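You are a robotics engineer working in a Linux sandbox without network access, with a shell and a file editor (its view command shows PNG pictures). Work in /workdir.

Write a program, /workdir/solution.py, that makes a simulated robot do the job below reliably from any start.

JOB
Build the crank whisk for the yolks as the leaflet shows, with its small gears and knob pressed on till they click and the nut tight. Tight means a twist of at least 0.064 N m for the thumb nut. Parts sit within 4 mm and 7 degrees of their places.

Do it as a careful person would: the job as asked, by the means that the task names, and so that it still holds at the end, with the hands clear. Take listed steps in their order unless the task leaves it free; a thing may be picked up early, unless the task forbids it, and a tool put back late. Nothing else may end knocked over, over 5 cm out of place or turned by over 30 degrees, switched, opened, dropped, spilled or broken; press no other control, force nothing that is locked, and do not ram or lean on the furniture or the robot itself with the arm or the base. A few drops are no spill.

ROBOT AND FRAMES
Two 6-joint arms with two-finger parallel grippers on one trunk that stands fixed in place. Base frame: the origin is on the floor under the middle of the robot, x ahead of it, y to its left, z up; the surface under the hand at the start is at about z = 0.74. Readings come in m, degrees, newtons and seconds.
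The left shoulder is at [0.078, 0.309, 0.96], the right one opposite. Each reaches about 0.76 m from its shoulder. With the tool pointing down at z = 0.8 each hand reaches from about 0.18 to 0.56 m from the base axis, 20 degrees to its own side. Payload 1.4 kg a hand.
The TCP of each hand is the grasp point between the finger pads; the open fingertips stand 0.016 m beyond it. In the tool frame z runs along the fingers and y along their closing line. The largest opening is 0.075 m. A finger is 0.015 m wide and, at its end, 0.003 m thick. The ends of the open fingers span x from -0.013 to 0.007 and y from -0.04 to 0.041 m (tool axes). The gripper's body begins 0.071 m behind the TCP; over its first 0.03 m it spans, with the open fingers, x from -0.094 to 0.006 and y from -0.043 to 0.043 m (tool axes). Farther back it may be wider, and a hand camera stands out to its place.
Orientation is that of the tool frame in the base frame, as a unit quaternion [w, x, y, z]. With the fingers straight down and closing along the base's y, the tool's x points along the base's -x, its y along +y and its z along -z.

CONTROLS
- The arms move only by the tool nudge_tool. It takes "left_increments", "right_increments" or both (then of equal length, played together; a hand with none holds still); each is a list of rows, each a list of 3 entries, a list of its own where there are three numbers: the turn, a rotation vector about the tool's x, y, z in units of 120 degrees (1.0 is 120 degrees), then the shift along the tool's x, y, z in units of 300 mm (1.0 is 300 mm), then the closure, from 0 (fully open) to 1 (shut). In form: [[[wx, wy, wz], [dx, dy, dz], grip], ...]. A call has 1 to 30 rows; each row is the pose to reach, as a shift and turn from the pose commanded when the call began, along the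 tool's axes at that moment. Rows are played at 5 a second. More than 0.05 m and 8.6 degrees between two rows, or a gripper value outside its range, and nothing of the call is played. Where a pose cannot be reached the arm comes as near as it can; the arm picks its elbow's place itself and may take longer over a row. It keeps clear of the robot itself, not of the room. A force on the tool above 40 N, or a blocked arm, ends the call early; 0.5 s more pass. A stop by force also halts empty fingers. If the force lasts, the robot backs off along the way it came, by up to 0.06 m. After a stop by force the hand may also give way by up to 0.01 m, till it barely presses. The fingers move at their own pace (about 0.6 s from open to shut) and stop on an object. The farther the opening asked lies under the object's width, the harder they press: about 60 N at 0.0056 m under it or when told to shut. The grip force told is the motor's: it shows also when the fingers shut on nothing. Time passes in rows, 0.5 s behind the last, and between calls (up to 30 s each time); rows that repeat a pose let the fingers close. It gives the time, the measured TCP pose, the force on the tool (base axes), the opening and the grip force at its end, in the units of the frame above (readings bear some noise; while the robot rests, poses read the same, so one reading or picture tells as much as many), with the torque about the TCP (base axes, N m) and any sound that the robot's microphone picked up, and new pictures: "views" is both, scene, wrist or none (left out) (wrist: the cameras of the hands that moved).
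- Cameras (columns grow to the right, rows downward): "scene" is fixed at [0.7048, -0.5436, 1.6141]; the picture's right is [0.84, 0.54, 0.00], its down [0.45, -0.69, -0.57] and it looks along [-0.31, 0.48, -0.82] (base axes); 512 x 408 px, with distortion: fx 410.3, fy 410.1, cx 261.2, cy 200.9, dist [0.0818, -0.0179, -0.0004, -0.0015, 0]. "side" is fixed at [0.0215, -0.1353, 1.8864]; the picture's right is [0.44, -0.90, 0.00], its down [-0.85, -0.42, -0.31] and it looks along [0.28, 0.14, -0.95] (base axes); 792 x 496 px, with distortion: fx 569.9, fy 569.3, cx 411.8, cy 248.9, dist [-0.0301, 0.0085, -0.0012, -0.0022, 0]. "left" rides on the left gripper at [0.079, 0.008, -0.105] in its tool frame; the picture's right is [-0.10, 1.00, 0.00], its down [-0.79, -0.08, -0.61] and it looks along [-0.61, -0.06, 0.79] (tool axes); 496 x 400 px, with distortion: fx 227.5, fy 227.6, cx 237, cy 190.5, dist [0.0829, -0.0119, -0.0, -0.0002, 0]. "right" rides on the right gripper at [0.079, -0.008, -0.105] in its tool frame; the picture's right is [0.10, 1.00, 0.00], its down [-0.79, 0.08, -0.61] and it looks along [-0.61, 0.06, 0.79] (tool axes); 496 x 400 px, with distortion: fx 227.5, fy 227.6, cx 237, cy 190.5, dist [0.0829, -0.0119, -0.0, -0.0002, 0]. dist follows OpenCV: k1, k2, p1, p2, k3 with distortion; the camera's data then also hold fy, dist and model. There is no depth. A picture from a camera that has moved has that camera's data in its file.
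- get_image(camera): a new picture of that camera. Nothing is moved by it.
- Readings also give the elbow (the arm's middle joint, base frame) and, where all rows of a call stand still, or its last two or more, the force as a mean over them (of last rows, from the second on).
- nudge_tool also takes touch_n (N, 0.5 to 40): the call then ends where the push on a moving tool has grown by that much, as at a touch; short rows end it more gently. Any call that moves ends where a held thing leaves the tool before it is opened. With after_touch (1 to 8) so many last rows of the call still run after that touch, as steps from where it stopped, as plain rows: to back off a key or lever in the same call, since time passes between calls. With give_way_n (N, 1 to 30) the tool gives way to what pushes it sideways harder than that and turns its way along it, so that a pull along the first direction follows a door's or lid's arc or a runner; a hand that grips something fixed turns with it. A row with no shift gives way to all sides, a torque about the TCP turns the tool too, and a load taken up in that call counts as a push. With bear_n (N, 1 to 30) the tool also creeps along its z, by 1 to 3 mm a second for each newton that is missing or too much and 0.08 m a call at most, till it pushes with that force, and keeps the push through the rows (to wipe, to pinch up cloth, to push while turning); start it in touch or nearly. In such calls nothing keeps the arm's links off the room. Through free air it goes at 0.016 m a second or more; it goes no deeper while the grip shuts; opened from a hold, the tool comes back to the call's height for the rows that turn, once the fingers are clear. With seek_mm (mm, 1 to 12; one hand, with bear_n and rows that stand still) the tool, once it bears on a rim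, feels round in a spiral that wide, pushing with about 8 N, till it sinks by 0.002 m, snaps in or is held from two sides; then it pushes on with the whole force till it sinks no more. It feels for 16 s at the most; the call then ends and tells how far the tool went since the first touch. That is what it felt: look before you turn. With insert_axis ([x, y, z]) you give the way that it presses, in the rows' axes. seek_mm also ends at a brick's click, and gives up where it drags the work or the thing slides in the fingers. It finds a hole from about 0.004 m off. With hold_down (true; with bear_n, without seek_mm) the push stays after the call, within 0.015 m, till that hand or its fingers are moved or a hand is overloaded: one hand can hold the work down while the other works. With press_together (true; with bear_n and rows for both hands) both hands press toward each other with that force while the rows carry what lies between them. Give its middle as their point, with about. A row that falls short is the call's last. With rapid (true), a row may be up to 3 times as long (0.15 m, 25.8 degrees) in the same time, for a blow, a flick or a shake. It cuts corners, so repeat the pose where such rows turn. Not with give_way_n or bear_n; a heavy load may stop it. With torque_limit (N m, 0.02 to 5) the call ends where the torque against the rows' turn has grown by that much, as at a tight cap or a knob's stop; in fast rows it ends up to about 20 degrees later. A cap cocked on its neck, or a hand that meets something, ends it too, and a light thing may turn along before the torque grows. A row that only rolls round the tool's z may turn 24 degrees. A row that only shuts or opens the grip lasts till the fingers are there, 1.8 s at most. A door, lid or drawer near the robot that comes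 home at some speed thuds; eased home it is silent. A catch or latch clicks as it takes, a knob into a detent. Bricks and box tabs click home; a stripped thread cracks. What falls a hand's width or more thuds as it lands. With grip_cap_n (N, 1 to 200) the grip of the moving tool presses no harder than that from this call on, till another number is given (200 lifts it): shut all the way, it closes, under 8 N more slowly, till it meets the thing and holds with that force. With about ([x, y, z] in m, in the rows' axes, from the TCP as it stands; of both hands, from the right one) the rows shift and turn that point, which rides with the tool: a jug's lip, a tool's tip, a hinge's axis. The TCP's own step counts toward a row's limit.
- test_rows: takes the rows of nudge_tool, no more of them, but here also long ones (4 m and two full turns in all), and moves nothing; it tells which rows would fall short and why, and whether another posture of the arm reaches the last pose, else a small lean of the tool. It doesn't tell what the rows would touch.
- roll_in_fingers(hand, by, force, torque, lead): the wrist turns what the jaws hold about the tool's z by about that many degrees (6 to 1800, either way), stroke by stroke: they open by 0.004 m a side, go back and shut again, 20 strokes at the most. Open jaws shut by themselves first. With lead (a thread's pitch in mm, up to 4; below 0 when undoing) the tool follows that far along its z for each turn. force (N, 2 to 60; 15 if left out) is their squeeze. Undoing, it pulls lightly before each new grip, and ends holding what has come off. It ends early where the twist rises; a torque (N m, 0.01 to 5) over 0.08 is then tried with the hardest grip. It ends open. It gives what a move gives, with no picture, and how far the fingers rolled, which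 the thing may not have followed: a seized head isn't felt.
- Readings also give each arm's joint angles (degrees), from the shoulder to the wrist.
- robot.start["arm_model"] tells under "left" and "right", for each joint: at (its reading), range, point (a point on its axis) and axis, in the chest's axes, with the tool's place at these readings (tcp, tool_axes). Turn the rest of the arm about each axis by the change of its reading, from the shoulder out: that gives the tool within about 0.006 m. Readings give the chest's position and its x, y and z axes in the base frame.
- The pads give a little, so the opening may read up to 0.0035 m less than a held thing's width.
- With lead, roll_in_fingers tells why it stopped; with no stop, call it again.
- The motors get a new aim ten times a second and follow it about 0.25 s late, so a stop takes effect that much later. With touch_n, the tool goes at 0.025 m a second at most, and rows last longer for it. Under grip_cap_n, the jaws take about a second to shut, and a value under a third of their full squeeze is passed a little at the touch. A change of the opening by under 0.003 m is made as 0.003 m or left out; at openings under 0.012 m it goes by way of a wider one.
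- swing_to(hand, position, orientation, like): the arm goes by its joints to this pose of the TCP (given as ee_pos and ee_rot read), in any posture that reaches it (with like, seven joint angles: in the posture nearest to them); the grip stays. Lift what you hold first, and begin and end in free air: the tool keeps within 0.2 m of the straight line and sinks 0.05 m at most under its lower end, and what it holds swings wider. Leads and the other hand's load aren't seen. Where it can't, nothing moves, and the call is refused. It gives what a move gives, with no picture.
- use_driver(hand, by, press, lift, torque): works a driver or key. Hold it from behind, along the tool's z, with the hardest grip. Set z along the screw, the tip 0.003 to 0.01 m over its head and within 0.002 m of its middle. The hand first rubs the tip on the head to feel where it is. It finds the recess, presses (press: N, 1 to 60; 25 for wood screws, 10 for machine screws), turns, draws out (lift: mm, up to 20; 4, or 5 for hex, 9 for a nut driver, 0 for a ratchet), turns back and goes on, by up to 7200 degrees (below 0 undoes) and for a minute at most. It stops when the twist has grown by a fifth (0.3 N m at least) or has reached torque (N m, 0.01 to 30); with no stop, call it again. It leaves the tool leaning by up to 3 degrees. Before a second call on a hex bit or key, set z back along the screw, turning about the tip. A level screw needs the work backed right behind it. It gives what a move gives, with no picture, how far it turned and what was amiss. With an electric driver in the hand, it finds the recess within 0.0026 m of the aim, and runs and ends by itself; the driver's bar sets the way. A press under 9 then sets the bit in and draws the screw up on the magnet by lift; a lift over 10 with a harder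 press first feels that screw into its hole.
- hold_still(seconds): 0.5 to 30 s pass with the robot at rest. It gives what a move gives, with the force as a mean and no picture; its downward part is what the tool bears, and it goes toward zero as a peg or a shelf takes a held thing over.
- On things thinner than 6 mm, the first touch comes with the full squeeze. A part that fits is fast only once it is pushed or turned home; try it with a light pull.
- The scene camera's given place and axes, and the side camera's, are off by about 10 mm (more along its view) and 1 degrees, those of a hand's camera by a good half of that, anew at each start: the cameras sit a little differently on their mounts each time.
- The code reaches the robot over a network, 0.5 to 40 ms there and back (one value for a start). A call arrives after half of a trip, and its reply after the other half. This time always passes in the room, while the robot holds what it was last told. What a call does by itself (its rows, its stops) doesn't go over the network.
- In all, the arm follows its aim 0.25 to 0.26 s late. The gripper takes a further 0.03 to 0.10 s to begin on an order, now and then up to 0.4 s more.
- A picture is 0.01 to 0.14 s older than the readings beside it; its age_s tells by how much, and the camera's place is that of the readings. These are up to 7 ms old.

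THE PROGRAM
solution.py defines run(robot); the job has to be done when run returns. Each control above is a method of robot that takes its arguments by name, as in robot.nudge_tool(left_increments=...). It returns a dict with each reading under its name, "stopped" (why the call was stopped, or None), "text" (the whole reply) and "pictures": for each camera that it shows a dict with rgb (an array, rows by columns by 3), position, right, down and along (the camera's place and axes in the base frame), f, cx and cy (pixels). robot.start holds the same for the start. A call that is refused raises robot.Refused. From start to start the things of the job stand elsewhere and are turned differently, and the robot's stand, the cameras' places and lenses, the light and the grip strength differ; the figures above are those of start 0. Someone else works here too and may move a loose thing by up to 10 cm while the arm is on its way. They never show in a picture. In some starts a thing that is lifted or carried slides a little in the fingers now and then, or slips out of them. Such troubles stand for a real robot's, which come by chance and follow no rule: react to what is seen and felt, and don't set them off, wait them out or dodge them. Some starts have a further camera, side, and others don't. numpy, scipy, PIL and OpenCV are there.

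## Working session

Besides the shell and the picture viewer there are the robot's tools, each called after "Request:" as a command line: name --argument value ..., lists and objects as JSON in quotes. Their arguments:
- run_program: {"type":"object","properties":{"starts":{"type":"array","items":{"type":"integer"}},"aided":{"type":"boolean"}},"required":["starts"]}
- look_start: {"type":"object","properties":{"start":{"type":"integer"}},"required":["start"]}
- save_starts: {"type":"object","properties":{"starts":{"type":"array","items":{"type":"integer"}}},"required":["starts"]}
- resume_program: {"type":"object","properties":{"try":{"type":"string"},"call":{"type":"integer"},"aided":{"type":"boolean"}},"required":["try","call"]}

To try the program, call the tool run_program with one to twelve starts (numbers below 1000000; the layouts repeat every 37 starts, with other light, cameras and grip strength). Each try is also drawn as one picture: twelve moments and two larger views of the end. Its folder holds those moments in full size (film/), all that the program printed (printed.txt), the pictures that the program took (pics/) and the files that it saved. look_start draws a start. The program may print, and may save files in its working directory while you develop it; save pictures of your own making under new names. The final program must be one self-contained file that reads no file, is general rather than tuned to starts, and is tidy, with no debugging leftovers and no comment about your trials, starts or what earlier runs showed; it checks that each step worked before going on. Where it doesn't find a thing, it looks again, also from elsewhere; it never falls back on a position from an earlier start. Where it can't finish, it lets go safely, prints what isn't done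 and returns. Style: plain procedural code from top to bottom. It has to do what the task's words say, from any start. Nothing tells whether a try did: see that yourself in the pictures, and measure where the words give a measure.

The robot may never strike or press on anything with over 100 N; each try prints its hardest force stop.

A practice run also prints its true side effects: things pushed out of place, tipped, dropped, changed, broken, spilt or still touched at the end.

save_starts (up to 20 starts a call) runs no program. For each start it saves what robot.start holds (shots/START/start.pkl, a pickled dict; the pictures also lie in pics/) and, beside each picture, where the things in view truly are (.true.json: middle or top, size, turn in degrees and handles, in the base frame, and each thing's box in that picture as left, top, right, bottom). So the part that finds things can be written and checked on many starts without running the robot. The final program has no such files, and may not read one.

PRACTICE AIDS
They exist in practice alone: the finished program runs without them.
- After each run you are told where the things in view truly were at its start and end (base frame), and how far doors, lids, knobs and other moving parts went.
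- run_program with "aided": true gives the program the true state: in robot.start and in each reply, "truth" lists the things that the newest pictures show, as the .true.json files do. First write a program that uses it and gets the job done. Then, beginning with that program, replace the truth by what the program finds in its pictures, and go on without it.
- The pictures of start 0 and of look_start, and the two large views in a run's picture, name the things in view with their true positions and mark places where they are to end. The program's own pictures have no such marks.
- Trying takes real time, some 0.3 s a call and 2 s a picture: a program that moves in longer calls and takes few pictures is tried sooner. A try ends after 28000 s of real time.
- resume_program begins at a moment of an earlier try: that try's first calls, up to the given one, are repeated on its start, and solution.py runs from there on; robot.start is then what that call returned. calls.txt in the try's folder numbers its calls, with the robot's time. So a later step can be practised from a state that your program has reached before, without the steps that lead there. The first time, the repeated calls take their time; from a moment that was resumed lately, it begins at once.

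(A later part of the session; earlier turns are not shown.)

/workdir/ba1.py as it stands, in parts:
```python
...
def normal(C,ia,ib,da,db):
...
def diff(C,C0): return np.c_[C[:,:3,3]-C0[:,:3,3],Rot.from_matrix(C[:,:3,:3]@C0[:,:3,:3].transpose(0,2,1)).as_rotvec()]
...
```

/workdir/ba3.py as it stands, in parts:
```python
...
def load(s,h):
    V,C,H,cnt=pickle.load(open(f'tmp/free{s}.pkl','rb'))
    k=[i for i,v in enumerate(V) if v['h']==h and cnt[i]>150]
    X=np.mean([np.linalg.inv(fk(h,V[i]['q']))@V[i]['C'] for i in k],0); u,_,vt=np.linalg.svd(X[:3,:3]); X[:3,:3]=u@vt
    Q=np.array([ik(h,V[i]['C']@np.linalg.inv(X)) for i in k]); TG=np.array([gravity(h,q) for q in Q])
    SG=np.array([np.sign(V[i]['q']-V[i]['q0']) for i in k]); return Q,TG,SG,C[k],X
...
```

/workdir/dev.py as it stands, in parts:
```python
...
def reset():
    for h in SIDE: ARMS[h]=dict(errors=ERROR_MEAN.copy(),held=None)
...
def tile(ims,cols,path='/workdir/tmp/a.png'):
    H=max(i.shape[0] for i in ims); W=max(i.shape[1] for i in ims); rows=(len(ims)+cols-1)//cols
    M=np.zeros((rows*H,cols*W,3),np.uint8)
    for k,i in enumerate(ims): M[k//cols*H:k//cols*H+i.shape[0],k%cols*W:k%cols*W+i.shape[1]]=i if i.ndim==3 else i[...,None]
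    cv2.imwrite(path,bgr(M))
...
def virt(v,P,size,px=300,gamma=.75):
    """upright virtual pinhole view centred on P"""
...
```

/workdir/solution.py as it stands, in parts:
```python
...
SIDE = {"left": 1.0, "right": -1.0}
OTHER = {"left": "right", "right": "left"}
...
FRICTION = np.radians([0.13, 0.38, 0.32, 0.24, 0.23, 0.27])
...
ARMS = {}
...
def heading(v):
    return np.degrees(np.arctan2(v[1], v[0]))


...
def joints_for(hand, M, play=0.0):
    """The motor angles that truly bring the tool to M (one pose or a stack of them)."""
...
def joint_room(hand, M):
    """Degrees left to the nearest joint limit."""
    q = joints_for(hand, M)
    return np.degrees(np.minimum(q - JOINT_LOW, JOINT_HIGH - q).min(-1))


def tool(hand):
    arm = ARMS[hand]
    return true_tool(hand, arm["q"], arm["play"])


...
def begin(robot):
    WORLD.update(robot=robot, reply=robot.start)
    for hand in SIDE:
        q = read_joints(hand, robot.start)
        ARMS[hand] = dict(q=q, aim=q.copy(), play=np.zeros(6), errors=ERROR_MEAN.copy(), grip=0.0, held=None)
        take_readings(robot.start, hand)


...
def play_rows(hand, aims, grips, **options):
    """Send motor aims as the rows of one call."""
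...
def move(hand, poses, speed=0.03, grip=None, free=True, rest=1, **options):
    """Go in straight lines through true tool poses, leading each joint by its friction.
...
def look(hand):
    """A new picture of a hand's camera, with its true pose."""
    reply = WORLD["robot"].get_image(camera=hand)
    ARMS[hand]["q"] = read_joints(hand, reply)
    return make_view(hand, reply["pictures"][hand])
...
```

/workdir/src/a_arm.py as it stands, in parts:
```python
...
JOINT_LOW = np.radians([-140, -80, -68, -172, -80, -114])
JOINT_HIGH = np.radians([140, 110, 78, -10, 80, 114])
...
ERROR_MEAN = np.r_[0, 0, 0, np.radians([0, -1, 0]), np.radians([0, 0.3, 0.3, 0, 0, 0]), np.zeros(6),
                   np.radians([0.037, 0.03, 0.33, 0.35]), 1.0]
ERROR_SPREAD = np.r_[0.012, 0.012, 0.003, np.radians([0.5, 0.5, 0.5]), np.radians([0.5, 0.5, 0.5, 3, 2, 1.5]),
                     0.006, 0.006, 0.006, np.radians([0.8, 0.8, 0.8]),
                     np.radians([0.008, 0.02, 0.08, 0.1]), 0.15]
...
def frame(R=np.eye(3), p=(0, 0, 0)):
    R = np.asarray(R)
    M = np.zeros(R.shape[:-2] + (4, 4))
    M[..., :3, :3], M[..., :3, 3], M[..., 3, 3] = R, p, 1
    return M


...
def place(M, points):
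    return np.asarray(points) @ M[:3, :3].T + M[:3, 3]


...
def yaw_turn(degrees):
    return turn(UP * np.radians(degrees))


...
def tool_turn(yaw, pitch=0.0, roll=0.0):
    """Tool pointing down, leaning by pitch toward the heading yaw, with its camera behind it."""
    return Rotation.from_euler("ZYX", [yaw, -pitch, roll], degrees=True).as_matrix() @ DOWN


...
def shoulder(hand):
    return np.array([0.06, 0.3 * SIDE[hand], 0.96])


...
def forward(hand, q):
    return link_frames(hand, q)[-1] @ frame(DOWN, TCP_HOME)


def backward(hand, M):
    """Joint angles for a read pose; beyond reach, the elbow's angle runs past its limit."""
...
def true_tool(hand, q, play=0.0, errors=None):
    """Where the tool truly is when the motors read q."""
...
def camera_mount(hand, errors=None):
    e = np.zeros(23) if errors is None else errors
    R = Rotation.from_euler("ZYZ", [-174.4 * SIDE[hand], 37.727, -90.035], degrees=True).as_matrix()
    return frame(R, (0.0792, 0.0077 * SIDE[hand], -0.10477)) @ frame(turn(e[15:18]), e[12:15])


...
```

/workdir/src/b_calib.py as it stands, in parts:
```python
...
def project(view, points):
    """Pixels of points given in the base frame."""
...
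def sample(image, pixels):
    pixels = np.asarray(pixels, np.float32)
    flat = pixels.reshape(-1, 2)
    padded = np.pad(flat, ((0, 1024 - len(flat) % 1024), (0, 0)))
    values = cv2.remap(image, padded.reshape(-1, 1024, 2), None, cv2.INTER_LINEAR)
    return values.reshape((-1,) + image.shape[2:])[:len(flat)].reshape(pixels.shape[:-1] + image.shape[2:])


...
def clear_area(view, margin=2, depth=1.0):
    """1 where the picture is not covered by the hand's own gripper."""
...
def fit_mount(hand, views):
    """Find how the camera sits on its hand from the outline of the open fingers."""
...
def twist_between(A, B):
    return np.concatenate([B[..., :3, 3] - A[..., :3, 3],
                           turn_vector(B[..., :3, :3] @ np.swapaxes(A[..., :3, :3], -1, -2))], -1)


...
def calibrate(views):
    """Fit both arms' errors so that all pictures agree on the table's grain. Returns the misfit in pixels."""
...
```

View /workdir/tmp/a.png

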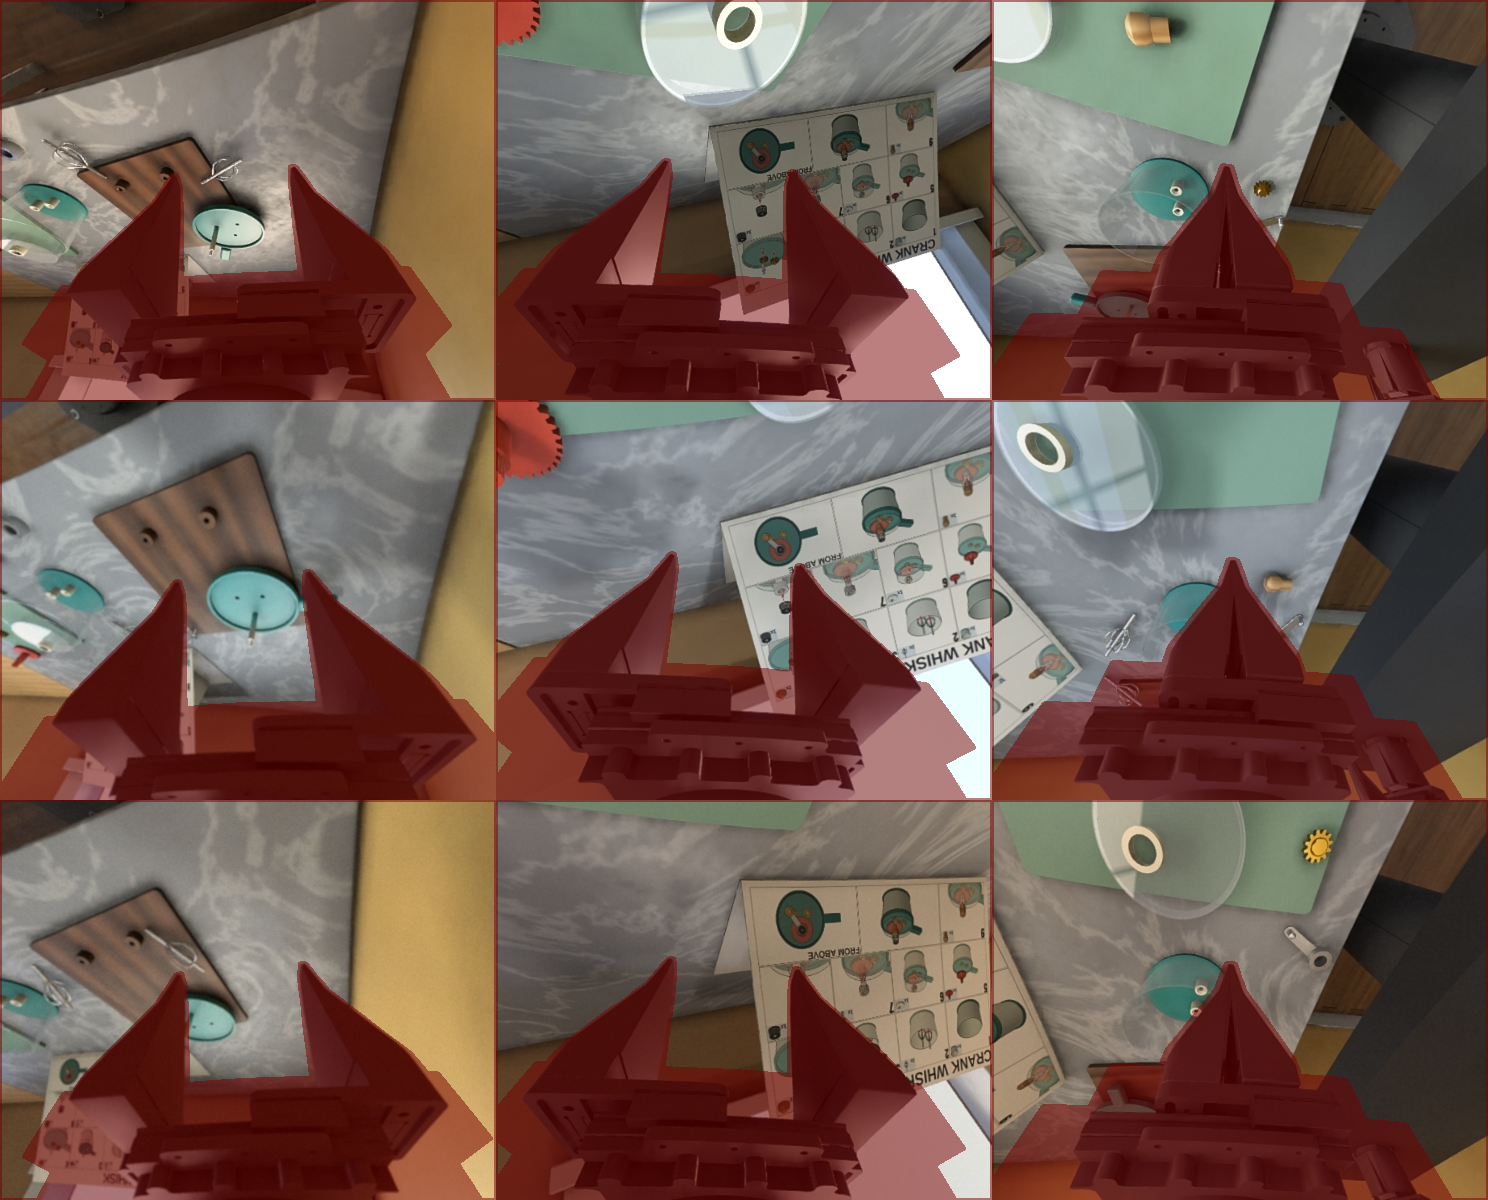

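```bash
cd /workdir && cat > survey_design.py <<'E'
from dev import *
reset(); h='left'; rng=np.random.default_rng(1)
V,tr,E=pickle.load(open('tmp/cal35.pkl','rb')); lens=V[0]['lens']; rgb=V[0]['rgb']
gx,gy=np.meshgrid(np.arange(.18,.78,.02),np.arange(-.08,.74,.02)); G=np.stack([gx,gy,gx*0+.75],-1).reshape(-1,3)
PTS=np.array([[0,.045,.016],[0,-.045,.016],[.1,0,-.1],[-.094,.062,-.06],[-.094,-.062,-.06],[0,.062,-.06],[0,-.062,-.06],[-.044,0,-.24]])
v0=dict(lens=lens,rgb=rgb,gap=0.03,tool=np.eye(4),camera=camera_mount(h)); clear=clear_area(v0,4)
C=[]
while len(C)<2500:
    az=rng.uniform(-75,60); r=rng.uniform(.17,.5); z=rng.uniform(.9,1.0)
    p=shoulder(h)+r*np.array([np.cos(np.radians(az)),np.sin(np.radians(az)),0]); p[2]=z
    M=frame(tool_turn(az,rng.uniform(-40,25),rng.uniform(-35,35))@yaw_turn(rng.uniform(-100,100)),p)
    q=np.radians(np.round(np.degrees(backward(h,M))))
    if np.degrees(np.minimum(q-JOINT_LOW,JOINT_HIGH-q)).min()<4: continue
    M=forward(h,q); P=place(M,PTS)
    if P[:,2].min()<.895 or P[:,1].max()>.62 or P[:,0].max()>.59 or P[:,0].min()<.17 or P[:,1].min()<-.08: continue
    cam=M@camera_mount(h); v=dict(lens=lens,camera=cam); d=G-cam[:3,3]; dist=np.linalg.norm(d,axis=1)
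    w=sample(clear,project(v,G))*(d@cam[:3,2]>.05)*np.clip(.28/dist,0,1)**2*(-d[:,2]/dist>.6)
    if w.sum()<90: continue
    e=ERROR_MEAN; Ps=[true_tool(h,q,0,e+x)@camera_mount(h,e+x) for x in np.r_[np.zeros((1,23)),1e-6*np.eye(23)]]
    J=np.stack([twist_between(Ps[0],X) for X in Ps[1:]],-1)/1e-6*ERROR_SPREAD/np.array([5e-4]*3+[1.2e-3]*3)[:,None]
    C.append((q,w,J.T@J,w[:,None]*d[:,:2]/dist[:,None]))
W=np.array([c[1] for c in C]); I=np.array([c[2] for c in C]); D=np.array([c[3] for c in C])
def value(w,i): return 14*(1-np.exp(-w/.6)).mean(-1)*3+.5*np.linalg.slogdet(i+np.eye(23))[1]*.5
S=list(rng.choice(len(C),14))
for it in range(5):
    for k in range(14):
        o=S[:k]+S[k+1:]; S[k]=int(np.argmax(value(W[o].sum(0)+W,I[o].sum(0)+I)))
    print(value(W[S].sum(0),I[S].sum(0)))
Q=np.degrees([C[s][0] for s in S]); cost=np.abs((Q[:,None]-Q[None])*[2,1,1,1,1,.7]).max(-1)
best=None
for t in range(200):
    o=list(rng.permutation(14)); L=lambda o:cost[o[:-1],o[1:]].sum()
    for _ in range(3):
        for a in range(14):
            for b in range(a+2,15):
                n=o[:a]+o[a:b][::-1]+o[b:]
                if L(n)<L(o): o=n
    if best is None or L(o)<L(best): best=o
print(np.round(Q[best]).astype(int).tolist(),L(best))
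print(np.round(W[S].sum(0).reshape(gx.shape)[::2,::2],1))
for k in best: M=forward(h,np.radians(Q[k])); print(M[:3,3],M[:3,2])
E
python3 survey_design.py
```

```text
68.57956750161178
68.72526471534775
68.7320041542778
68.7320041542778
68.7320041542778
[[49, 12, 14, -31, -39, 71], [40, 28, -13, -20, -27, 62], [32, 25, -16, -26, -1, 50], [30, 23, 10, -18, 27, -53], [19, 48, -28, -23, 34, -72], [23, 38, -34, -18, 6, -79], [-9, -30, 39, -30, -11, -89], [-48, 39, -22, -31, 35, -60], [-35, 44, -38, -14, -1, -66], [-30, 38, -16, -19, 31, -76], [-25, 41, -20, -16, 30, -65], [-6, 32, -27, -26, 0, 11], [-17, 17, 10, -21, -31, 74], [-48, 14, 6, -18, 7, 89]] 579.4
[[0.8 1.3 1.4 2.3 1.7 1.1 1.5 1.5 1.4 1.8 0.9 1.5 1.5 1.1 1.  0.6]
 [0.9 1.  2.5 2.8 2.5 2.4 1.7 1.6 1.5 2.  1.9 2.1 2.  1.5 1.1 0.7]
 [1.  2.  2.6 2.9 2.9 2.6 2.8 2.4 1.6 2.6 2.  2.3 2.1 2.3 1.8 1. ]
 [1.7 2.  2.  3.1 3.1 2.7 3.  2.9 2.7 2.7 2.6 2.5 2.3 2.4 2.2 1. ]
 [2.2 2.8 2.5 3.1 3.2 2.5 3.1 3.1 3.4 3.2 2.9 2.6 2.2 2.  1.8 1.1]
 [2.6 2.7 3.1 2.4 3.2 3.2 2.  3.4 2.6 1.6 2.1 2.2 2.3 2.1 1.8 1.4]
 [2.2 2.7 3.2 3.3 2.2 2.6 2.5 2.5 1.8 2.4 2.2 2.6 2.1 1.8 1.6 1.4]
 [2.1 3.1 3.2 3.1 3.1 3.3 2.4 2.6 2.9 2.4 2.9 2.2 1.6 1.5 1.3 1.1]
 [2.5 3.1 3.7 3.2 3.2 2.8 2.9 2.4 2.4 2.5 2.  1.9 1.7 1.7 1.3 1.1]
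 [2.1 3.2 3.7 3.3 3.3 3.4 3.  2.4 2.2 2.6 2.4 2.2 2.2 1.7 1.5 0.8]
 [2.1 3.1 3.7 3.8 3.6 3.6 3.  2.9 2.9 3.  2.8 2.5 2.6 2.3 1.4 1.2]
 [1.8 1.9 3.4 2.7 3.4 3.5 3.  2.9 2.9 2.9 2.7 2.8 2.1 1.9 1.4 1.2]
 [1.5 1.6 2.7 3.2 3.4 3.5 2.9 2.9 2.8 2.8 2.  2.3 2.1 1.5 1.7 1.1]
 [1.5 2.1 1.1 3.2 3.4 3.5 2.7 1.7 1.6 2.2 2.5 2.2 1.6 1.4 1.3 1.1]
 [1.3 2.1 1.7 3.2 2.6 3.4 3.1 2.5 2.3 3.4 2.4 2.2 1.5 1.8 1.3 1.1]
 [1.7 1.5 2.6 3.3 2.7 2.7 3.3 1.8 2.6 2.9 2.3 2.1 1.9 1.4 1.3 1.2]
 [1.2 1.9 2.4 1.8 2.6 3.2 2.7 1.5 2.6 1.6 1.9 2.  1.5 1.9 1.7 1.5]
 [1.2 2.3 2.4 2.5 2.6 3.2 2.6 2.6 2.5 1.5 2.1 2.3 2.  1.8 1.6 1.2]
 [1.1 2.1 2.2 1.9 1.9 2.4 1.9 2.9 2.8 2.5 2.  1.9 1.9 1.7 1.6 0.9]
 [0.7 1.4 1.6 1.7 1.8 1.8 1.7 2.1 1.6 2.  2.2 2.  1.8 1.7 1.2 0.9]
 [0.9 1.  1.  1.  1.6 1.6 1.6 1.9 1.4 1.3 1.5 1.3 1.4 1.3 1.  0.6]]
[0.38 0.45 0.99] [ 0.52 -0.36 -0.77]
[0.43 0.47 0.98] [ 0.35 -0.3  -0.89]
[0.44 0.49 0.98] [ 0.26  0.14 -0.96]
[0.25 0.53 0.93] [-0.43  0.28 -0.86]
[0.46 0.57 0.92] [-0.14  0.54 -0.83]
[0.48 0.54 0.98] [ 0.18  0.19 -0.96]
[0.29 0.28 0.98] [ 0.32 -0.24 -0.92]
[0.46 0.04 0.96] [ 0.56  0.24 -0.79]
[0.47 0.06 0.94] [ 0.1  -0.09 -0.99]
[0.48 0.2  0.94] [ 0.22  0.47 -0.86]
[0.48 0.23 0.93] [ 0.14  0.49 -0.86]
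[0.51 0.24 0.98] [ 0.36 -0.04 -0.93]
[0.32 0.09 0.96] [-0.24 -0.47 -0.85]
[0.26 0.04 0.94] [ 0.07  0.11 -0.99]
```

```bash
cd /workdir && df -h . | tail -1 && cat > build.sh <<'E'
#!/bin/bash
# build.sh [extra files]: concatenates src/[a-y]_*.py and the extras into solution.py
cd /workdir; cat src/[a-y]_*.py "$@" > solution.py; python3 -m py_compile solution.py && wc -l solution.py
E
chmod +x build.sh; cat > src/exp3.py <<'E'

import pickle
SURVEY = np.radians([[49, 12, 14, -31, -39, 71], [40, 28, -13, -20, -27, 62], [32, 25, -16, -26, -1, 50], [30, 23, 10, -18, 27, -53], [19, 48, -28, -23, 34, -72], [23, 38, -34, -18, 6, -79], [-9, -30, 39, -30, -11, -89], [-48, 39, -22, -31, 35, -60], [-35, 44, -38, -14, -1, -66], [-30, 38, -16, -19, 31, -76], [-25, 41, -20, -16, 30, -65], [-6, 32, -27, -26, 0, 11], [-17, 17, 10, -21, -31, 74], [-48, 14, 6, -18, 7, 89]])
PARK=np.radians([45,-15,15,-20,0,45])
def mirrored(hand,q):
    s=SIDE[hand]; return q*(s,1,1,1,s,s)
def swing(hand,q,grip=None):
    a=ARMS[hand]['aim']; P=forward(hand,np.linspace(a,q,41))
    n=int(np.ceil(max(1,40*np.linalg.norm(np.diff(P[:,:3,3],axis=0),axis=1).max()/.04,40*np.degrees(np.linalg.norm(twist_between(P[:-1],P[1:])[:,3:],axis=1).max())/7.5)))
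    aims=list(np.linspace(a,q,n+1)[1:])+[q,q]
    for k in range(0,len(aims),30): r=play_rows(hand,aims[k:k+30],[ARMS[hand]['grip'] if grip is None else grip]*len(aims[k:k+30]))
    return r
def survey():
    V=[]
    for h in ('right','left'):
        swing(OTHER[h],mirrored(OTHER[h],PARK))
        for k,q in enumerate(SURVEY):
            r=swing(h,mirrored(h,q),float(k%2)); V.append(look(h))
            if r['stopped']: print('stop',h,k,r['stopped'])
    swing('left',PARK,0.)
    a=calibrate(V); m=[fit_mount(h,V) for h in SIDE]; b=calibrate(V); print('cal',a,m,b)
    return V
def slim(V): return [{k:x for k,x in v.items() if k not in('features','matches','clear')} for v in V]
def all_truth(T,r):
    for t in r.get('truth',[]):
        if not any(u['name']==t['name'] and np.linalg.norm(np.subtract(u['centre'],t['centre']))<.01 for u in T): T.append(t)
def run(robot):
    begin(robot); V=survey(); tr=robot.start['truth']; L=[]
    pickle.dump((slim(V),tr,{h:(ARMS[h]['errors'],ARMS[h]['mount']) for h in SIDE}),open('survey.pkl','wb'))
    h='left'; arm=ARMS[h]; rng=np.random.default_rng(0)
    def rows(aims,tag):
        play_rows(h,aims,[0]*len(aims)); q0=arm['q'].copy(); look(h); L.append((tag,aims[-1],arm['q'].copy(),q0))
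    move(h,frame(tool_turn(-20),[.44,.2,.92])); q0=arm['q'].copy()
    for k in list(range(0,10))+list(range(10,-10,-1))+list(range(-10,10)): rows([q0+FRICTION*k*.2]*2,'ramp')
    for name,amps in (('d1',np.linspace(1.8,.7,24)*(-1)**np.arange(24)),('d2',np.repeat(np.linspace(1.6,.7,14)*(-1)**np.arange(14),2)),('d3',np.repeat(np.linspace(1.5,.8,6)*(-1)**np.arange(6),2))):
        for t in range(4):
            play_rows(h,[q0+rng.normal(0,.02,6)]*2,[0,0]); rows([q0+FRICTION*a for a in amps]+[q0],name)
    for t in range(12):
        d=rng.normal(0,.015,6); play_rows(h,[q0+d]*2,[0,0]); n=(3,6,12)[t%3]; sg=np.sign(q0-arm['q']); q1=arm['q'].copy()
        rows([q0+(q1-q0)*(1-(k+1)/n)**2+FRICTION*sg for k in range(n)],('ease',n,sg,q0))
    B=np.array([t for t in tr if t['name']=='beating bowl'][0]['centre'])
    for t in tr:
        if t['name'] not in('beating bowl','gear lid','gear cover'): continue
        c=np.array(t['centre']); h='left' if c[1]>0.0 else 'right'; az=heading(c-shoulder(h)); n=0
        for yaw,pitch,back,z in ((0,-10,.0,.86),(70,0,0,.86),(-70,0,0,.86),(0,15,0.02,.86),(40,10,.03,.86),(-40,10,.03,.86),(100,10,0.02,.86),(-100,10,.02,.86),(0,40,.05,.86),(0,-25,-.02,.89)):
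            R=tool_turn(az+yaw,pitch); M=frame(R,np.r_[c[:2],z]-back*yaw_turn(az+yaw)[:,0])
            if joint_room(h,M)<2: continue
            up=lambda A: frame(A[:3,:3],[A[0,3],A[1,3],max(A[2,3],.89)])
            if joint_room(h,up(M))<0: continue
            move(h,up(tool(h))); swing(h,joints_for(h,up(M)),1.); move(h,M,rest=2); V.append(look(h)); V[-1]['tag']=t['name']
        move(h,up(tool(h))); swing(h,mirrored(h,PARK))
    print(calibrate(V))
    pickle.dump((slim(V),tr,{h:(ARMS[h]['errors'],ARMS[h]['mount']) for h in SIDE},L),open('log.pkl','wb'))
E
./build.sh src/exp3.py
```

```text
/dev/vda        252G  2.4G   79G   3% /
573 solution.py
```

Request:
run_program --starts '[0,35,2]' --aided true

```text
start 0: the program ran to its end; ended at 413 s after 338 calls; force stops 0; side effects: none; picture: runs/007_start0/film.png
truly, at the start (base frame, m): beating bowl middle [0.359, 0.053, 0.784], turned -85.0 degrees; wire beater middle [0.257, 0.521, 0.755], turned -172.0 degrees; wire beater middle [0.485, 0.121, 0.755], turned 7.0 degrees; gear lid middle [0.435, 0.416, 0.789], turned -136.0 degrees; drive gear middle [0.558, -0.351, 0.771], turned 93.0 degrees; gear cover middle [0.332, -0.27, 0.767], turned 175.0 degrees; crank arm middle [0.227, -0.049, 0.75], turned 41.0 degrees; small gear middle [0.444, -0.137, 0.758], turned -70.0 degrees; small gear middle [0.322, -0.158, 0.758], turned 130.0 degrees; thumb nut middle [0.356, -0.38, 0.754], turned 8.0 degrees; crank knob middle [0.384, -0.028, 0.752], turned -107.0 degrees; beater board middle [0.348, 0.352, 0.753], turned -94.0 degrees; gear board middle [0.384, -0.239, 0.745], turned -94.0 degrees
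truly, at the end (base frame, m): beating bowl middle [0.359, 0.053, 0.784], turned -85.0 degrees; wire beater middle [0.257, 0.521, 0.755], turned -172.0 degrees; wire beater middle [0.485, 0.121, 0.755], turned 7.0 degrees; gear lid middle [0.435, 0.416, 0.789], turned -136.0 degrees; drive gear middle [0.558, -0.351, 0.771], turned 93.0 degrees; gear cover middle [0.332, -0.27, 0.767], turned 175.0 degrees; crank arm middle [0.227, -0.049, 0.75], turned 41.0 degrees; small gear middle [0.444, -0.137, 0.758], turned -70.0 degrees; small gear middle [0.322, -0.158, 0.758], turned 130.0 degrees; thumb nut middle [0.356, -0.38, 0.754], turned 8.0 degrees; crank knob middle [0.384, -0.028, 0.752], turned -107.0 degrees; beater board middle [0.348, 0.352, 0.753], turned -94.0 degrees; gear board middle [0.384, -0.239, 0.745], turned -94.0 degrees
cal 0.19343131840120087 [0.09999999999999654, 0.09999999999999654] 0.19504383843098763
0.20280139926741866

start 35: the program ran to its end; ended at 381 s after 318 calls; force stops 0; side effects: none; picture: runs/007_start35/film.png
truly, at the start (base frame, m): beating bowl middle [0.405, 0.069, 0.784], turned -97.0 degrees; wire beater middle [0.381, 0.191, 0.755], turned -89.0 degrees; wire beater middle [0.349, 0.463, 0.765], turned -49.0 degrees; gear lid middle [0.521, 0.391, 0.789], turned 97.0 degrees; drive gear middle [0.284, -0.267, 0.776], turned 135.0 degrees; gear cover middle [0.422, -0.116, 0.767], turned -75.0 degrees; crank arm middle [0.251, -0.022, 0.75], turned -33.0 degrees; small gear middle [0.417, -0.377, 0.748], turned 12.0 degrees; small gear middle [0.283, -0.132, 0.758], turned 83.0 degrees; thumb nut middle [0.533, -0.366, 0.747], turned 29.0 degrees; crank knob middle [0.36, -0.302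, 0.762], turned 87.0 degrees; gear board middle [0.418, -0.2, 0.745], turned -90.0 degrees; beater board middle [0.428, 0.37, 0.753], turned -84.0 degrees; whisk leaflet middle [0.725, 0.101, 0.873], turned -91.0 degrees
truly, at the end (base frame, m): beating bowl middle [0.405, 0.069, 0.784], turned -97.0 degrees; wire beater middle [0.381, 0.191, 0.755], turned -89.0 degrees; wire beater middle [0.349, 0.463, 0.765], turned -49.0 degrees; gear lid middle [0.521, 0.391, 0.789], turned 97.0 degrees; drive gear middle [0.284, -0.267, 0.776], turned 135.0 degrees; gear cover middle [0.422, -0.116, 0.767], turned -75.0 degrees; crank arm middle [0.251, -0.022, 0.75], turned -33.0 degrees; small gear middle [0.417, -0.377, 0.748], turned 12.0 degrees; small gear middle [0.283, -0.132, 0.758], turned 83.0 degrees; thumb nut middle [0.533, -0.366, 0.747], turned 29.0 degrees; crank knob middle [0.36, -0.302, 0.762], turned 87.0 degrees; beater board middle [0.428, 0.37, 0.753], turned -84.0 degrees; gear board middle [0.418, -0.2, 0.745], turned -90.0 degrees
cal 0.27998735760044935 [0.1000000000000032, 0.09999999999999654] 0.27989857028426357
0.2925738819399896

start 2: the program ran to its end; ended at 341 s after 298 calls; force stops 0; side effects: none; picture: runs/007_start2/film.png
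truly, at the start (base frame, m): beating bowl middle [0.38, 0.249, 0.784], turned -83.0 degrees; wire beater middle [0.351, 0.387, 0.76], turned -16.0 degrees; wire beater middle [0.582, 0.29, 0.755], turned 112.0 degrees; gear lid middle [0.487, 0.565, 0.789], turned -20.0 degrees; drive gear middle [0.464, -0.233, 0.766], turned 177.0 degrees; gear cover middle [0.504, 0.028, 0.767], turned -87.0 degrees; crank arm middle [0.436, 0.121, 0.75], turned 5.0 degrees; small gear middle [0.343, 0.118, 0.748], turned 39.0 degrees; small gear middle [0.339, -0.217, 0.75], turned 27.0 degrees; thumb nut middle [0.314, -0.01, 0.757], turned -145.0 degrees; crank knob middle [0.299, -0.129, 0.762], turned -73.0 degrees; gear board middle [0.432, -0.03, 0.745], turned -87.0 degrees; beater board middle [0.426, 0.524, 0.753], turned -97.0 degrees
truly, at the end (base frame, m): beating bowl middle [0.38, 0.249, 0.784], turned -83.0 degrees; wire beater middle [0.351, 0.387, 0.76], turned -16.0 degrees; wire beater middle [0.582, 0.29, 0.755], turned 112.0 degrees; gear lid middle [0.487, 0.565, 0.789], turned -20.0 degrees; drive gear middle [0.464, -0.233, 0.766], turned 177.0 degrees; gear cover middle [0.504, 0.028, 0.767], turned -87.0 degrees; crank arm middle [0.436, 0.121, 0.75], turned 5.0 degrees; small gear middle [0.343, 0.118, 0.748], turned 39.0 degrees; small gear middle [0.339, -0.217, 0.75], turned 27.0 degrees; thumb nut middle [0.314, -0.01, 0.757], turned -145.0 degrees; crank knob middle [0.299, -0.129, 0.762], turned -73.0 degrees; beater board middle [0.426, 0.524, 0.753], turned -97.0 degrees
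cal 0.2571406496791097 [0.1000000000000032, 0.09999999999999654] 0.26062519700768516
0.2773214043121913
```

```bash
cd /workdir && cat > t.py <<'E'
from dev import *
for s in (0,35):
    V,tr,E,L=pickle.load(open(f'runs/007_start{s}/log.pkl','rb'))
    q0=L[0][1]; P=lambda q:forward('left',q)[:3,3]*1000
    print(s,np.degrees(q0))
    for tag,aim,q,qr in L:
        if tag=='ramp': 
            if s==0: print('ramp',np.degrees(aim-q0),np.degrees(q-q0),np.degrees(aim-q))
        else: print(tag if isinstance(tag,str) else (tag[1],tag[2]),np.degrees(q-q0),P(q)-P(q0),P(qr)-P(q))
E
python3 t.py
```

```text
0 [-14.92  38.4  -23.4  -15.2   -1.13  -7.09]
ramp [0. 0. 0. 0. 0. 0.] [ 0.29  0.12 -0.22  0.09 -0.07 -0.01] [-0.29 -0.12  0.22 -0.09  0.07  0.01]
ramp [0.03 0.08 0.06 0.05 0.05 0.05] [ 0.17  0.02  0.14 -0.1  -0.07  0.03] [-0.14  0.06 -0.07  0.15  0.12  0.03]
ramp [0.05 0.15 0.13 0.1  0.09 0.11] [0.06 0.06 0.09 0.03 0.08 0.14] [-0.01  0.09  0.04  0.07  0.02 -0.03]
ramp [0.08 0.23 0.19 0.14 0.14 0.16] [0.05 0.1  0.08 0.01 0.08 0.16] [0.03 0.13 0.12 0.14 0.06 0.01]
ramp [0.1  0.3  0.26 0.19 0.18 0.22] [0.12 0.17 0.17 0.33 0.03 0.13] [-0.02  0.13  0.09 -0.14  0.15  0.08]
ramp [0.13 0.38 0.32 0.24 0.23 0.27] [0.09 0.15 0.29 0.15 0.2  0.24] [0.04 0.23 0.03 0.09 0.03 0.03]
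ramp [0.16 0.46 0.38 0.29 0.28 0.32] [0.14 0.11 0.52 0.05 0.2  0.21] [ 0.02  0.35 -0.14  0.24  0.07  0.11]
ramp [0.18 0.53 0.45 0.34 0.32 0.38] [0.22 0.44 0.26 0.44 0.16 0.4 ] [-0.04  0.09  0.18 -0.11  0.17 -0.02]
ramp [0.21 0.61 0.51 0.38 0.37 0.43] [0.29 0.44 0.35 0.3  0.16 0.38] [-0.08  0.17  0.16  0.09  0.21  0.05]
ramp [0.23 0.68 0.58 0.43 0.41 0.49] [0.25 0.29 0.94 0.06 0.15 0.39] [-0.01  0.39 -0.37  0.37  0.26  0.1 ]
ramp [0.26 0.76 0.64 0.48 0.46 0.54] [0.17 0.42 0.73 0.28 0.37 0.54] [ 0.09  0.34 -0.09  0.2   0.09 -0.  ]
ramp [0.23 0.68 0.58 0.43 0.41 0.49] [0.18 0.63 0.46 0.45 0.36 0.53] [ 0.06  0.05  0.12 -0.02  0.06 -0.04]
ramp [0.21 0.61 0.51 0.38 0.37 0.43] [0.2  0.62 0.47 0.37 0.32 0.5 ] [ 0.01 -0.02  0.04  0.02  0.05 -0.07]
ramp [0.18 0.53 0.45 0.34 0.32 0.38] [0.13 0.62 0.43 0.41 0.32 0.52] [ 0.05 -0.09  0.02 -0.08 -0.   -0.14]
ramp [0.16 0.46 0.38 0.29 0.28 0.32] [0.28 0.64 0.22 0.31 0.13 0.48] [-0.13 -0.18  0.17 -0.02  0.14 -0.16]
ramp [0.13 0.38 0.32 0.24 0.23 0.27] [0.19 0.7  0.07 0.5  0.14 0.48] [-0.06 -0.32  0.25 -0.26  0.09 -0.21]
ramp [0.1  0.3  0.26 0.19 0.18 0.22] [0.16 0.57 0.14 0.16 0.17 0.52] [-0.06 -0.27  0.11  0.03  0.01 -0.3 ]
ramp [0.08 0.23 0.19 0.14 0.14 0.16] [0.16 0.58 0.14 0.17 0.17 0.52] [-0.09 -0.35  0.05 -0.03 -0.03 -0.35]
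ramp [0.05 0.15 0.13 0.1  0.09 0.11] [0.07 0.54 0.13 0.16 0.17 0.52] [-0.02 -0.38 -0.01 -0.06 -0.08 -0.41]
ramp [0.03 0.08 0.06 0.05 0.05 0.05] [0.08 0.48 0.13 0.12 0.18 0.25] [-0.06 -0.4  -0.07 -0.07 -0.14 -0.19]
ramp [0. 0. 0. 0. 0. 0.] [ 0.05  0.51 -0.06  0.18  0.18  0.26] [-0.05 -0.51  0.06 -0.18 -0.18 -0.26]
ramp [-0.03 -0.08 -0.06 -0.05 -0.05 -0.05] [ 0.29  0.41 -0.33  0.14  0.    0.27] [-0.31 -0.48  0.26 -0.19 -0.05 -0.33]
ramp [-0.05 -0.15 -0.13 -0.1  -0.09 -0.11] [ 0.03  0.29 -0.29 -0.04  0.02  0.11] [-0.08 -0.45  0.16 -0.05 -0.12 -0.22]
ramp [-0.08 -0.23 -0.19 -0.14 -0.14 -0.16] [ 0.05  0.3  -0.31 -0.01  0.02  0.1 ] [-0.12 -0.53  0.12 -0.14 -0.16 -0.26]
ramp [-0.1  -0.3  -0.26 -0.19 -0.18 -0.22] [ 0.01  0.24 -0.73  0.21  0.02  0.1 ] [-0.12 -0.55  0.47 -0.4  -0.2  -0.32]
ramp [-0.13 -0.38 -0.32 -0.24 -0.23 -0.27] [-0.01  0.05 -0.54 -0.19 -0.09 -0.1 ] [-0.12 -0.43  0.22 -0.05 -0.14 -0.17]
ramp [-0.16 -0.46 -0.38 -0.29 -0.28 -0.32] [-0.03  0.08 -0.58 -0.1  -0.1  -0.11] [-0.13 -0.54  0.2  -0.19 -0.17 -0.22]
ramp [-0.18 -0.53 -0.45 -0.34 -0.32 -0.38] [-0.03  0.07 -0.83 -0.02 -0.11 -0.12] [-0.15 -0.61  0.38 -0.32 -0.21 -0.26]
ramp [-0.21 -0.61 -0.51 -0.38 -0.37 -0.43] [-0.1  -0.01 -0.81 -0.31 -0.27 -0.2 ] [-0.11 -0.6   0.3  -0.08 -0.1  -0.23]
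ramp [-0.23 -0.68 -0.58 -0.43 -0.41 -0.49] [-0.06  0.01 -0.83 -0.24 -0.25 -0.23] [-0.18 -0.7   0.26 -0.19 -0.16 -0.25]
ramp [-0.26 -0.76 -0.64 -0.48 -0.46 -0.54] [-0.09  0.02 -1.18 -0.07 -0.26 -0.24] [-0.17 -0.78  0.54 -0.41 -0.2  -0.3 ]
ramp [-0.23 -0.68 -0.58 -0.43 -0.41 -0.49] [-0.11  0.01 -1.17 -0.1  -0.26 -0.23] [-0.13 -0.69  0.6  -0.34 -0.15 -0.25]
ramp [-0.21 -0.61 -0.51 -0.38 -0.37 -0.43] [-0.08 -0.07 -0.89 -0.23 -0.26 -0.25] [-0.13 -0.54  0.38 -0.15 -0.11 -0.19]
ramp [-0.18 -0.53 -0.45 -0.34 -0.32 -0.38] [-0.06 -0.25 -0.45 -0.41 -0.26 -0.24] [-0.12 -0.28  0.    0.08 -0.06 -0.13]
ramp [-0.16 -0.46 -0.38 -0.29 -0.28 -0.32] [-0.08 -0.22 -0.49 -0.24 -0.22 -0.23] [-0.08 -0.24  0.1  -0.04 -0.05 -0.1 ]
ramp [-0.13 -0.38 -0.32 -0.24 -0.23 -0.27] [-0.03 -0.24 -0.41 -0.35 -0.22 -0.24] [-0.1  -0.14  0.09  0.11 -0.01 -0.03]
ramp [-0.1  -0.3  -0.26 -0.19 -0.18 -0.22] [-0.03 -0.24 -0.41 -0.35 -0.22 -0.24] [-0.08 -0.07  0.15  0.15  0.04  0.02]
ramp [-0.08 -0.23 -0.19 -0.14 -0.14 -0.16] [-0.08 -0.16 -0.52 -0.17 -0.07 -0.21] [ 0.01 -0.07  0.33  0.02 -0.07  0.05]
ramp [-0.05 -0.15 -0.13 -0.1  -0.09 -0.11] [ 0.11 -0.15 -0.03 -0.32 -0.12 -0.14] [-0.16  0.   -0.1   0.22  0.03  0.03]
ramp [-0.03 -0.08 -0.06 -0.05 -0.05 -0.05] [ 0.03 -0.22  0.21 -0.47 -0.09  0.  ] [-0.06  0.15 -0.27  0.42  0.05 -0.06]
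ramp [0. 0. 0. 0. 0. 0.] [ 0.01 -0.17  0.17 -0.31  0.03 -0.01] [-0.01  0.17 -0.17  0.31 -0.03  0.01]
ramp [0.03 0.08 0.06 0.05 0.05 0.05] [ 0.1   0.1  -0.09  0.13 -0.   -0.02] [-0.08 -0.03  0.15 -0.09  0.05  0.07]
ramp [0.05 0.15 0.13 0.1  0.09 0.11] [ 0.13  0.07  0.04  0.    0.   -0.03] [-0.08  0.08  0.09  0.09  0.09  0.14]
ramp [0.08 0.23 0.19 0.14 0.14 0.16] [ 0.11  0.1   0.2  -0.04 -0.01 -0.02] [-0.03  0.13 -0.01  0.19  0.15  0.18]
ramp [0.1  0.3  0.26 0.19 0.18 0.22] [ 0.09  0.09  0.35 -0.07  0.14  0.31] [ 0.01  0.21 -0.1   0.26  0.05 -0.1 ]
ramp [0.13 0.38 0.32 0.24 0.23 0.27] [0.11 0.24 0.34 0.3  0.12 0.3 ] [ 0.02  0.14 -0.02 -0.06  0.11 -0.03]
ramp [0.16 0.46 0.38 0.29 0.28 0.32] [0.13 0.23 0.36 0.24 0.12 0.29] [0.02 0.22 0.03 0.05 0.16 0.03]
ramp [0.18 0.53 0.45 0.34 0.32 0.38] [0.1  0.21 0.55 0.12 0.26 0.61] [ 0.08  0.32 -0.1   0.21  0.06 -0.23]
ramp [0.21 0.61 0.51 0.38 0.37 0.43] [0.16 0.36 0.5  0.26 0.22 0.54] [ 0.05  0.24  0.02  0.13  0.15 -0.11]
ramp [0.23 0.68 0.58 0.43 0.41 0.49] [0.18 0.36 0.66 0.18 0.22 0.53] [ 0.06  0.32 -0.08  0.25  0.2  -0.04]
d1 [ 0.03  0.09  0.05 -0.03  0.01  0.15] [-0.14  0.18 -0.81] [-0.16 -0.08 -0.09]
d1 [-0.03 -0.08  0.29 -0.14  0.01  0.06] [-0.67 -0.02 -0.65] [-0.13 -0.08 -0.15]
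d1 [-0.1   0.14  0.2  -0.2  -0.1  -0.04] [-0.34 -0.9  -1.79] [-0.16  0.2   0.09]
d1 [ 0.07  0.11 -0.1  -0.02 -0.14  0.11] [ 0.42 -0.15 -0.38] [-0.02 -0.05 -0.02]
d2 [-0.05  0.04  0.16 -0.07 -0.03  0.14] [-0.54 -0.39 -0.92] [-0.16  0.09  0.32]
d2 [ 0.09  0.18 -0.22  0.05 -0.07  0.03] [ 0.68  0.21 -0.33] [-0.08 -0.01  0.23]
d2 [ 0.02  0.02 -0.07 -0.08 -0.1   0.13] [ 0.52 -0.36  0.06] [-0.12 -0.24 -0.06]
d2 [-0.04  0.01  0.15 -0.16 -0.06  0.12] [-0.14 -0.52 -0.73] [ 0.04  0.12 -0.07]
d3 [ 0.01 -0.11  0.37 -0.37  0.01  0.22] [-0.   -0.07 -0.9 ] [0.   0.17 0.1 ]
d3 [-0.03  0.01  0.19 -0.06 -0.11 -0.01] [-0.66 -0.41 -0.78] [-0.14  0.01  0.18]
d3 [-0.2  -0.08  0.15 -0.14 -0.08 -0.01] [-0.42 -1.55 -0.12] [ 0.22  0.45 -0.08]
d3 [ 0.13 -0.2   0.4  -0.34 -0.11 -0.04] [-0.    0.64 -0.42] [-0.2  -0.04 -0.18]
(3, array([-1.,  1., -1.,  1.,  1., -1.])) [ 0.1  -0.05  0.5  -0.33 -0.18  0.  ] [-0.68  0.36 -1.75] [-0.02 -0.06  0.15]
(6, array([-1., -1., -1.,  1.,  1.,  1.])) [-0.03 -0.06 -0.18  0.15  0.03  0.13] [ 0.07 -0.28  1.16] [-0.17  0.08 -0.26]
(12, array([ 1., -1., -1., -1.,  1., -1.])) [-0.05 -0.33  0.07 -0.33  0.01  0.03] [ 1.17 -0.71  1.66] [-0.07  0.11 -0.16]
(3, array([ 1., -1., -1.,  1., -1., -1.])) [ 0.04  0.33 -0.6   0.41 -0.19  0.21] [ 0.48 -0.56  0.33] [-0.18  0.06 -0.13]
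(6, array([-1., -1.,  1.,  1., -1., -1.])) [-0.12 -0.3   0.63 -0.13 -0.15  0.06] [-2.23 -0.76 -0.47] [-0.07  0.16  0.07]
(12, array([ 1.,  1., -1.,  1.,  1., -1.])) [ 0.07 -0.3   0.36 -0.45 -0.17  0.24] [ 0.46 -0.32  0.35] [-0.06  0.12 -0.05]
(3, array([ 1.,  1.,  1.,  1.,  1., -1.])) [-0.02 -0.01  0.72 -0.16 -0.   -0.27] [-2.31  0.68 -2.68] [-0.29 -0.08  0.18]
(6, array([-1.,  1., -1., -1., -1., -1.])) [ 0.08  0.17 -0.03  0.05 -0.11 -0.06] [-0.12  0.3  -0.96] [-0.08  0.1   0.26]
(12, array([-1., -1., -1.,  1., -1.,  1.])) [ 0.1  -0.38  0.26 -0.59 -0.22  0.13] [ 1.53 -0.44  1.1 ] [-0.23 -0.06 -0.1 ]
(3, array([ 1.,  1.,  1.,  1.,  1., -1.])) [ 0.04  0.01  0.34 -0.1  -0.04  0.02] [-0.96  0.4  -1.36] [ 0.36 -0.2   0.06]
(6, array([-1., -1.,  1., -1., -1., -1.])) [-0.09  0.21  0.25  0.05  0.17  0.13] [-1.43  0.18 -2.19] [-0.07 -0.08  0.09]
(12, array([ 1., -1., -1., -1., -1., -1.])) [-0.03  0.06 -0.33 -0.06 -0.14 -0.14] [ 1.44 -0.92  0.75] [-0.14 -0.08  0.05]
35 [-14.69  42.12 -29.08  -9.4   -0.77  -8.42]
d1 [-0.14  0.17 -0.02 -0.01  0.17  0.07] [-0.12 -0.52 -1.01] [ 0.02  0.12 -0.09]
d1 [ 0.05 -0.07  0.31 -0.27  0.09  0.03] [ 0.06  0.61 -0.88] [-0.06 -0.11 -0.02]
d1 [-0.05  0.1  -0.23  0.17  0.14  0.12] [ 0.13 -0.07  0.31] [-0.03  0.17 -0.11]
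d1 [-0.11 -0.01  0.06 -0.21  0.16  0.16] [ 0.5  -0.55 -0.35] [-0.4   0.25 -0.15]
d2 [-0.04 -0.18  0.38 -0.37  0.09 -0.03] [ 0.12 -0.02 -0.5 ] [ 0.08  0.12 -0.3 ]
d2 [-0.04 -0.19  0.16 -0.28  0.   -0.02] [ 0.54 -0.44  0.4 ] [-0.14  0.14 -0.2 ]
d2 [ 0.04 -0.08  0.22 -0.28 -0.   -0.05] [ 0.34  0.19 -0.52] [-0.04  0.11 -0.18]
d2 [-0.02  0.01  0.15 -0.24  0.09 -0.09] [ 0.43  0.06 -0.81] [-0.23  0.04 -0.19]
d3 [ 0.16  0.09  0.06  0.1  -0.02  0.03] [-0.42  1.17 -0.67] [-0.28 -0.27 -0.13]
d3 [-0.11 -0.03  0.21 -0.23  0.02  0.01] [-0.05 -0.72 -0.72] [-0.25  0.22  0.02]
d3 [-0.03  0.09 -0.05 -0.19  0.2  -0.05] [ 1.04  0.16 -0.56] [-0.04  0.14 -0.24]
d3 [ 0.08  0.13 -0.06 -0.02  0.05  0.01] [ 0.4   0.58 -0.66] [-0.1  -0.08 -0.04]
(3, array([-1., -1., -1.,  1.,  1., -1.])) [ 0.06  0.06 -0.24  0.11  0.09  0.13] [0.62 0.43 0.58] [ 0.18  0.07 -0.18]
(6, array([-1., -1., -1.,  1., -1.,  1.])) [-0.1   0.13 -0.58  0.14  0.05  0.38] [ 1.38 -1.22  1.26] [-0.48  0.22 -0.16]
(12, array([ 1., -1., -1., -1.,  1., -1.])) [-0.13  0.12 -0.53  0.03  0.29  0.25] [ 1.82 -0.74  1.08] [-0.22  0.34  0.02]
(3, array([ 1., -1., -1.,  1., -1., -1.])) [ 0.01 -0.15  0.35 -0.63  0.05  0.06] [ 1.26 -0.15 -0.88] [-0.26 -0.15 -0.12]
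(6, array([-1.,  1.,  1.,  1., -1., -1.])) [-0.07 -0.05  0.51 -0.37  0.14  0.13] [-0.55 -0.06 -1.74] [-0.05 -0.14  0.14]
(12, array([ 1.,  1., -1.,  1.,  1., -1.])) [ 0.08 -0.16  0.47 -0.71  0.17  0.17] [ 1.28  0.58 -1.26] [-0.08 -0.18  0.06]
(3, array([ 1.,  1., -1.,  1., -1., -1.])) [-0.17  0.2  -0.2   0.07  0.16 -0.14] [ 0.24 -0.66 -0.52] [-0.24 -0.14 -0.08]
(6, array([-1.,  1., -1., -1., -1., -1.])) [ 0.04  0.36 -0.45 -0.01  0.12  0.16] [ 1.66  0.08 -0.81] [-0.26 -0.08 -0.29]
(12, array([-1., -1., -1.,  1., -1.,  1.])) [-0.17 -0.18  0.19 -0.35  0.17  0.21] [ 0.52 -1.03  0.17] [-0.22  0.13 -0.37]
(3, array([ 1., -1.,  1.,  1.,  1., -1.])) [-0.05 -0.25  0.49 -0.28  0.01  0.03] [-0.72 -0.14 -0.33] [-0.08 -0.06 -0.07]
(6, array([-1., -1., -1., -1., -1., -1.])) [-0.09  0.35 -0.42 -0.13  0.14  0.02] [ 1.88 -0.75 -0.99] [-0.08  0.05  0.19]
(12, array([ 1., -1., -1.,  1., -1., -1.])) [-0.03 -0.05  0.11  0.01 -0.06 -0.06] [-0.5  -0.21 -0.04] [-0.2   0.01 -0.16]
```

```bash
cd /workdir
cat > t.py <<'E'
from dev import *
names=sys.argv[1:]; ims=[]
for name in names:
  L=[]
  for s in (0,2,35):
    V,tr,E,_=pickle.load(open(f'runs/007_start{s}/log.pkl','rb'))
    for t in tr:
      if t['name']==name:
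        P=np.array(t['centre'])
        for i,v in enumerate(V):
            uv=project(v,P); d=np.linalg.norm(P-v['camera'][:3,3])
            if v.get('tag')==name:
                im,_=virt(v,P,.2,450); cv2.putText(im,f'{s}/{i} {d:.3f}',(3,12),0,.4,(255,255,0)); L.append((d,im))
  L=[a[1] for a in L[::max(1,len(L)//7)][:8 if 'cover' not in name else 4]]; ims+=L+[L[0]*0]*(-len(L)%4)
tile(ims,4)
E
python3 t.py "beating bowl" "gear lid" "gear cover"
```

```text
(no output)
```

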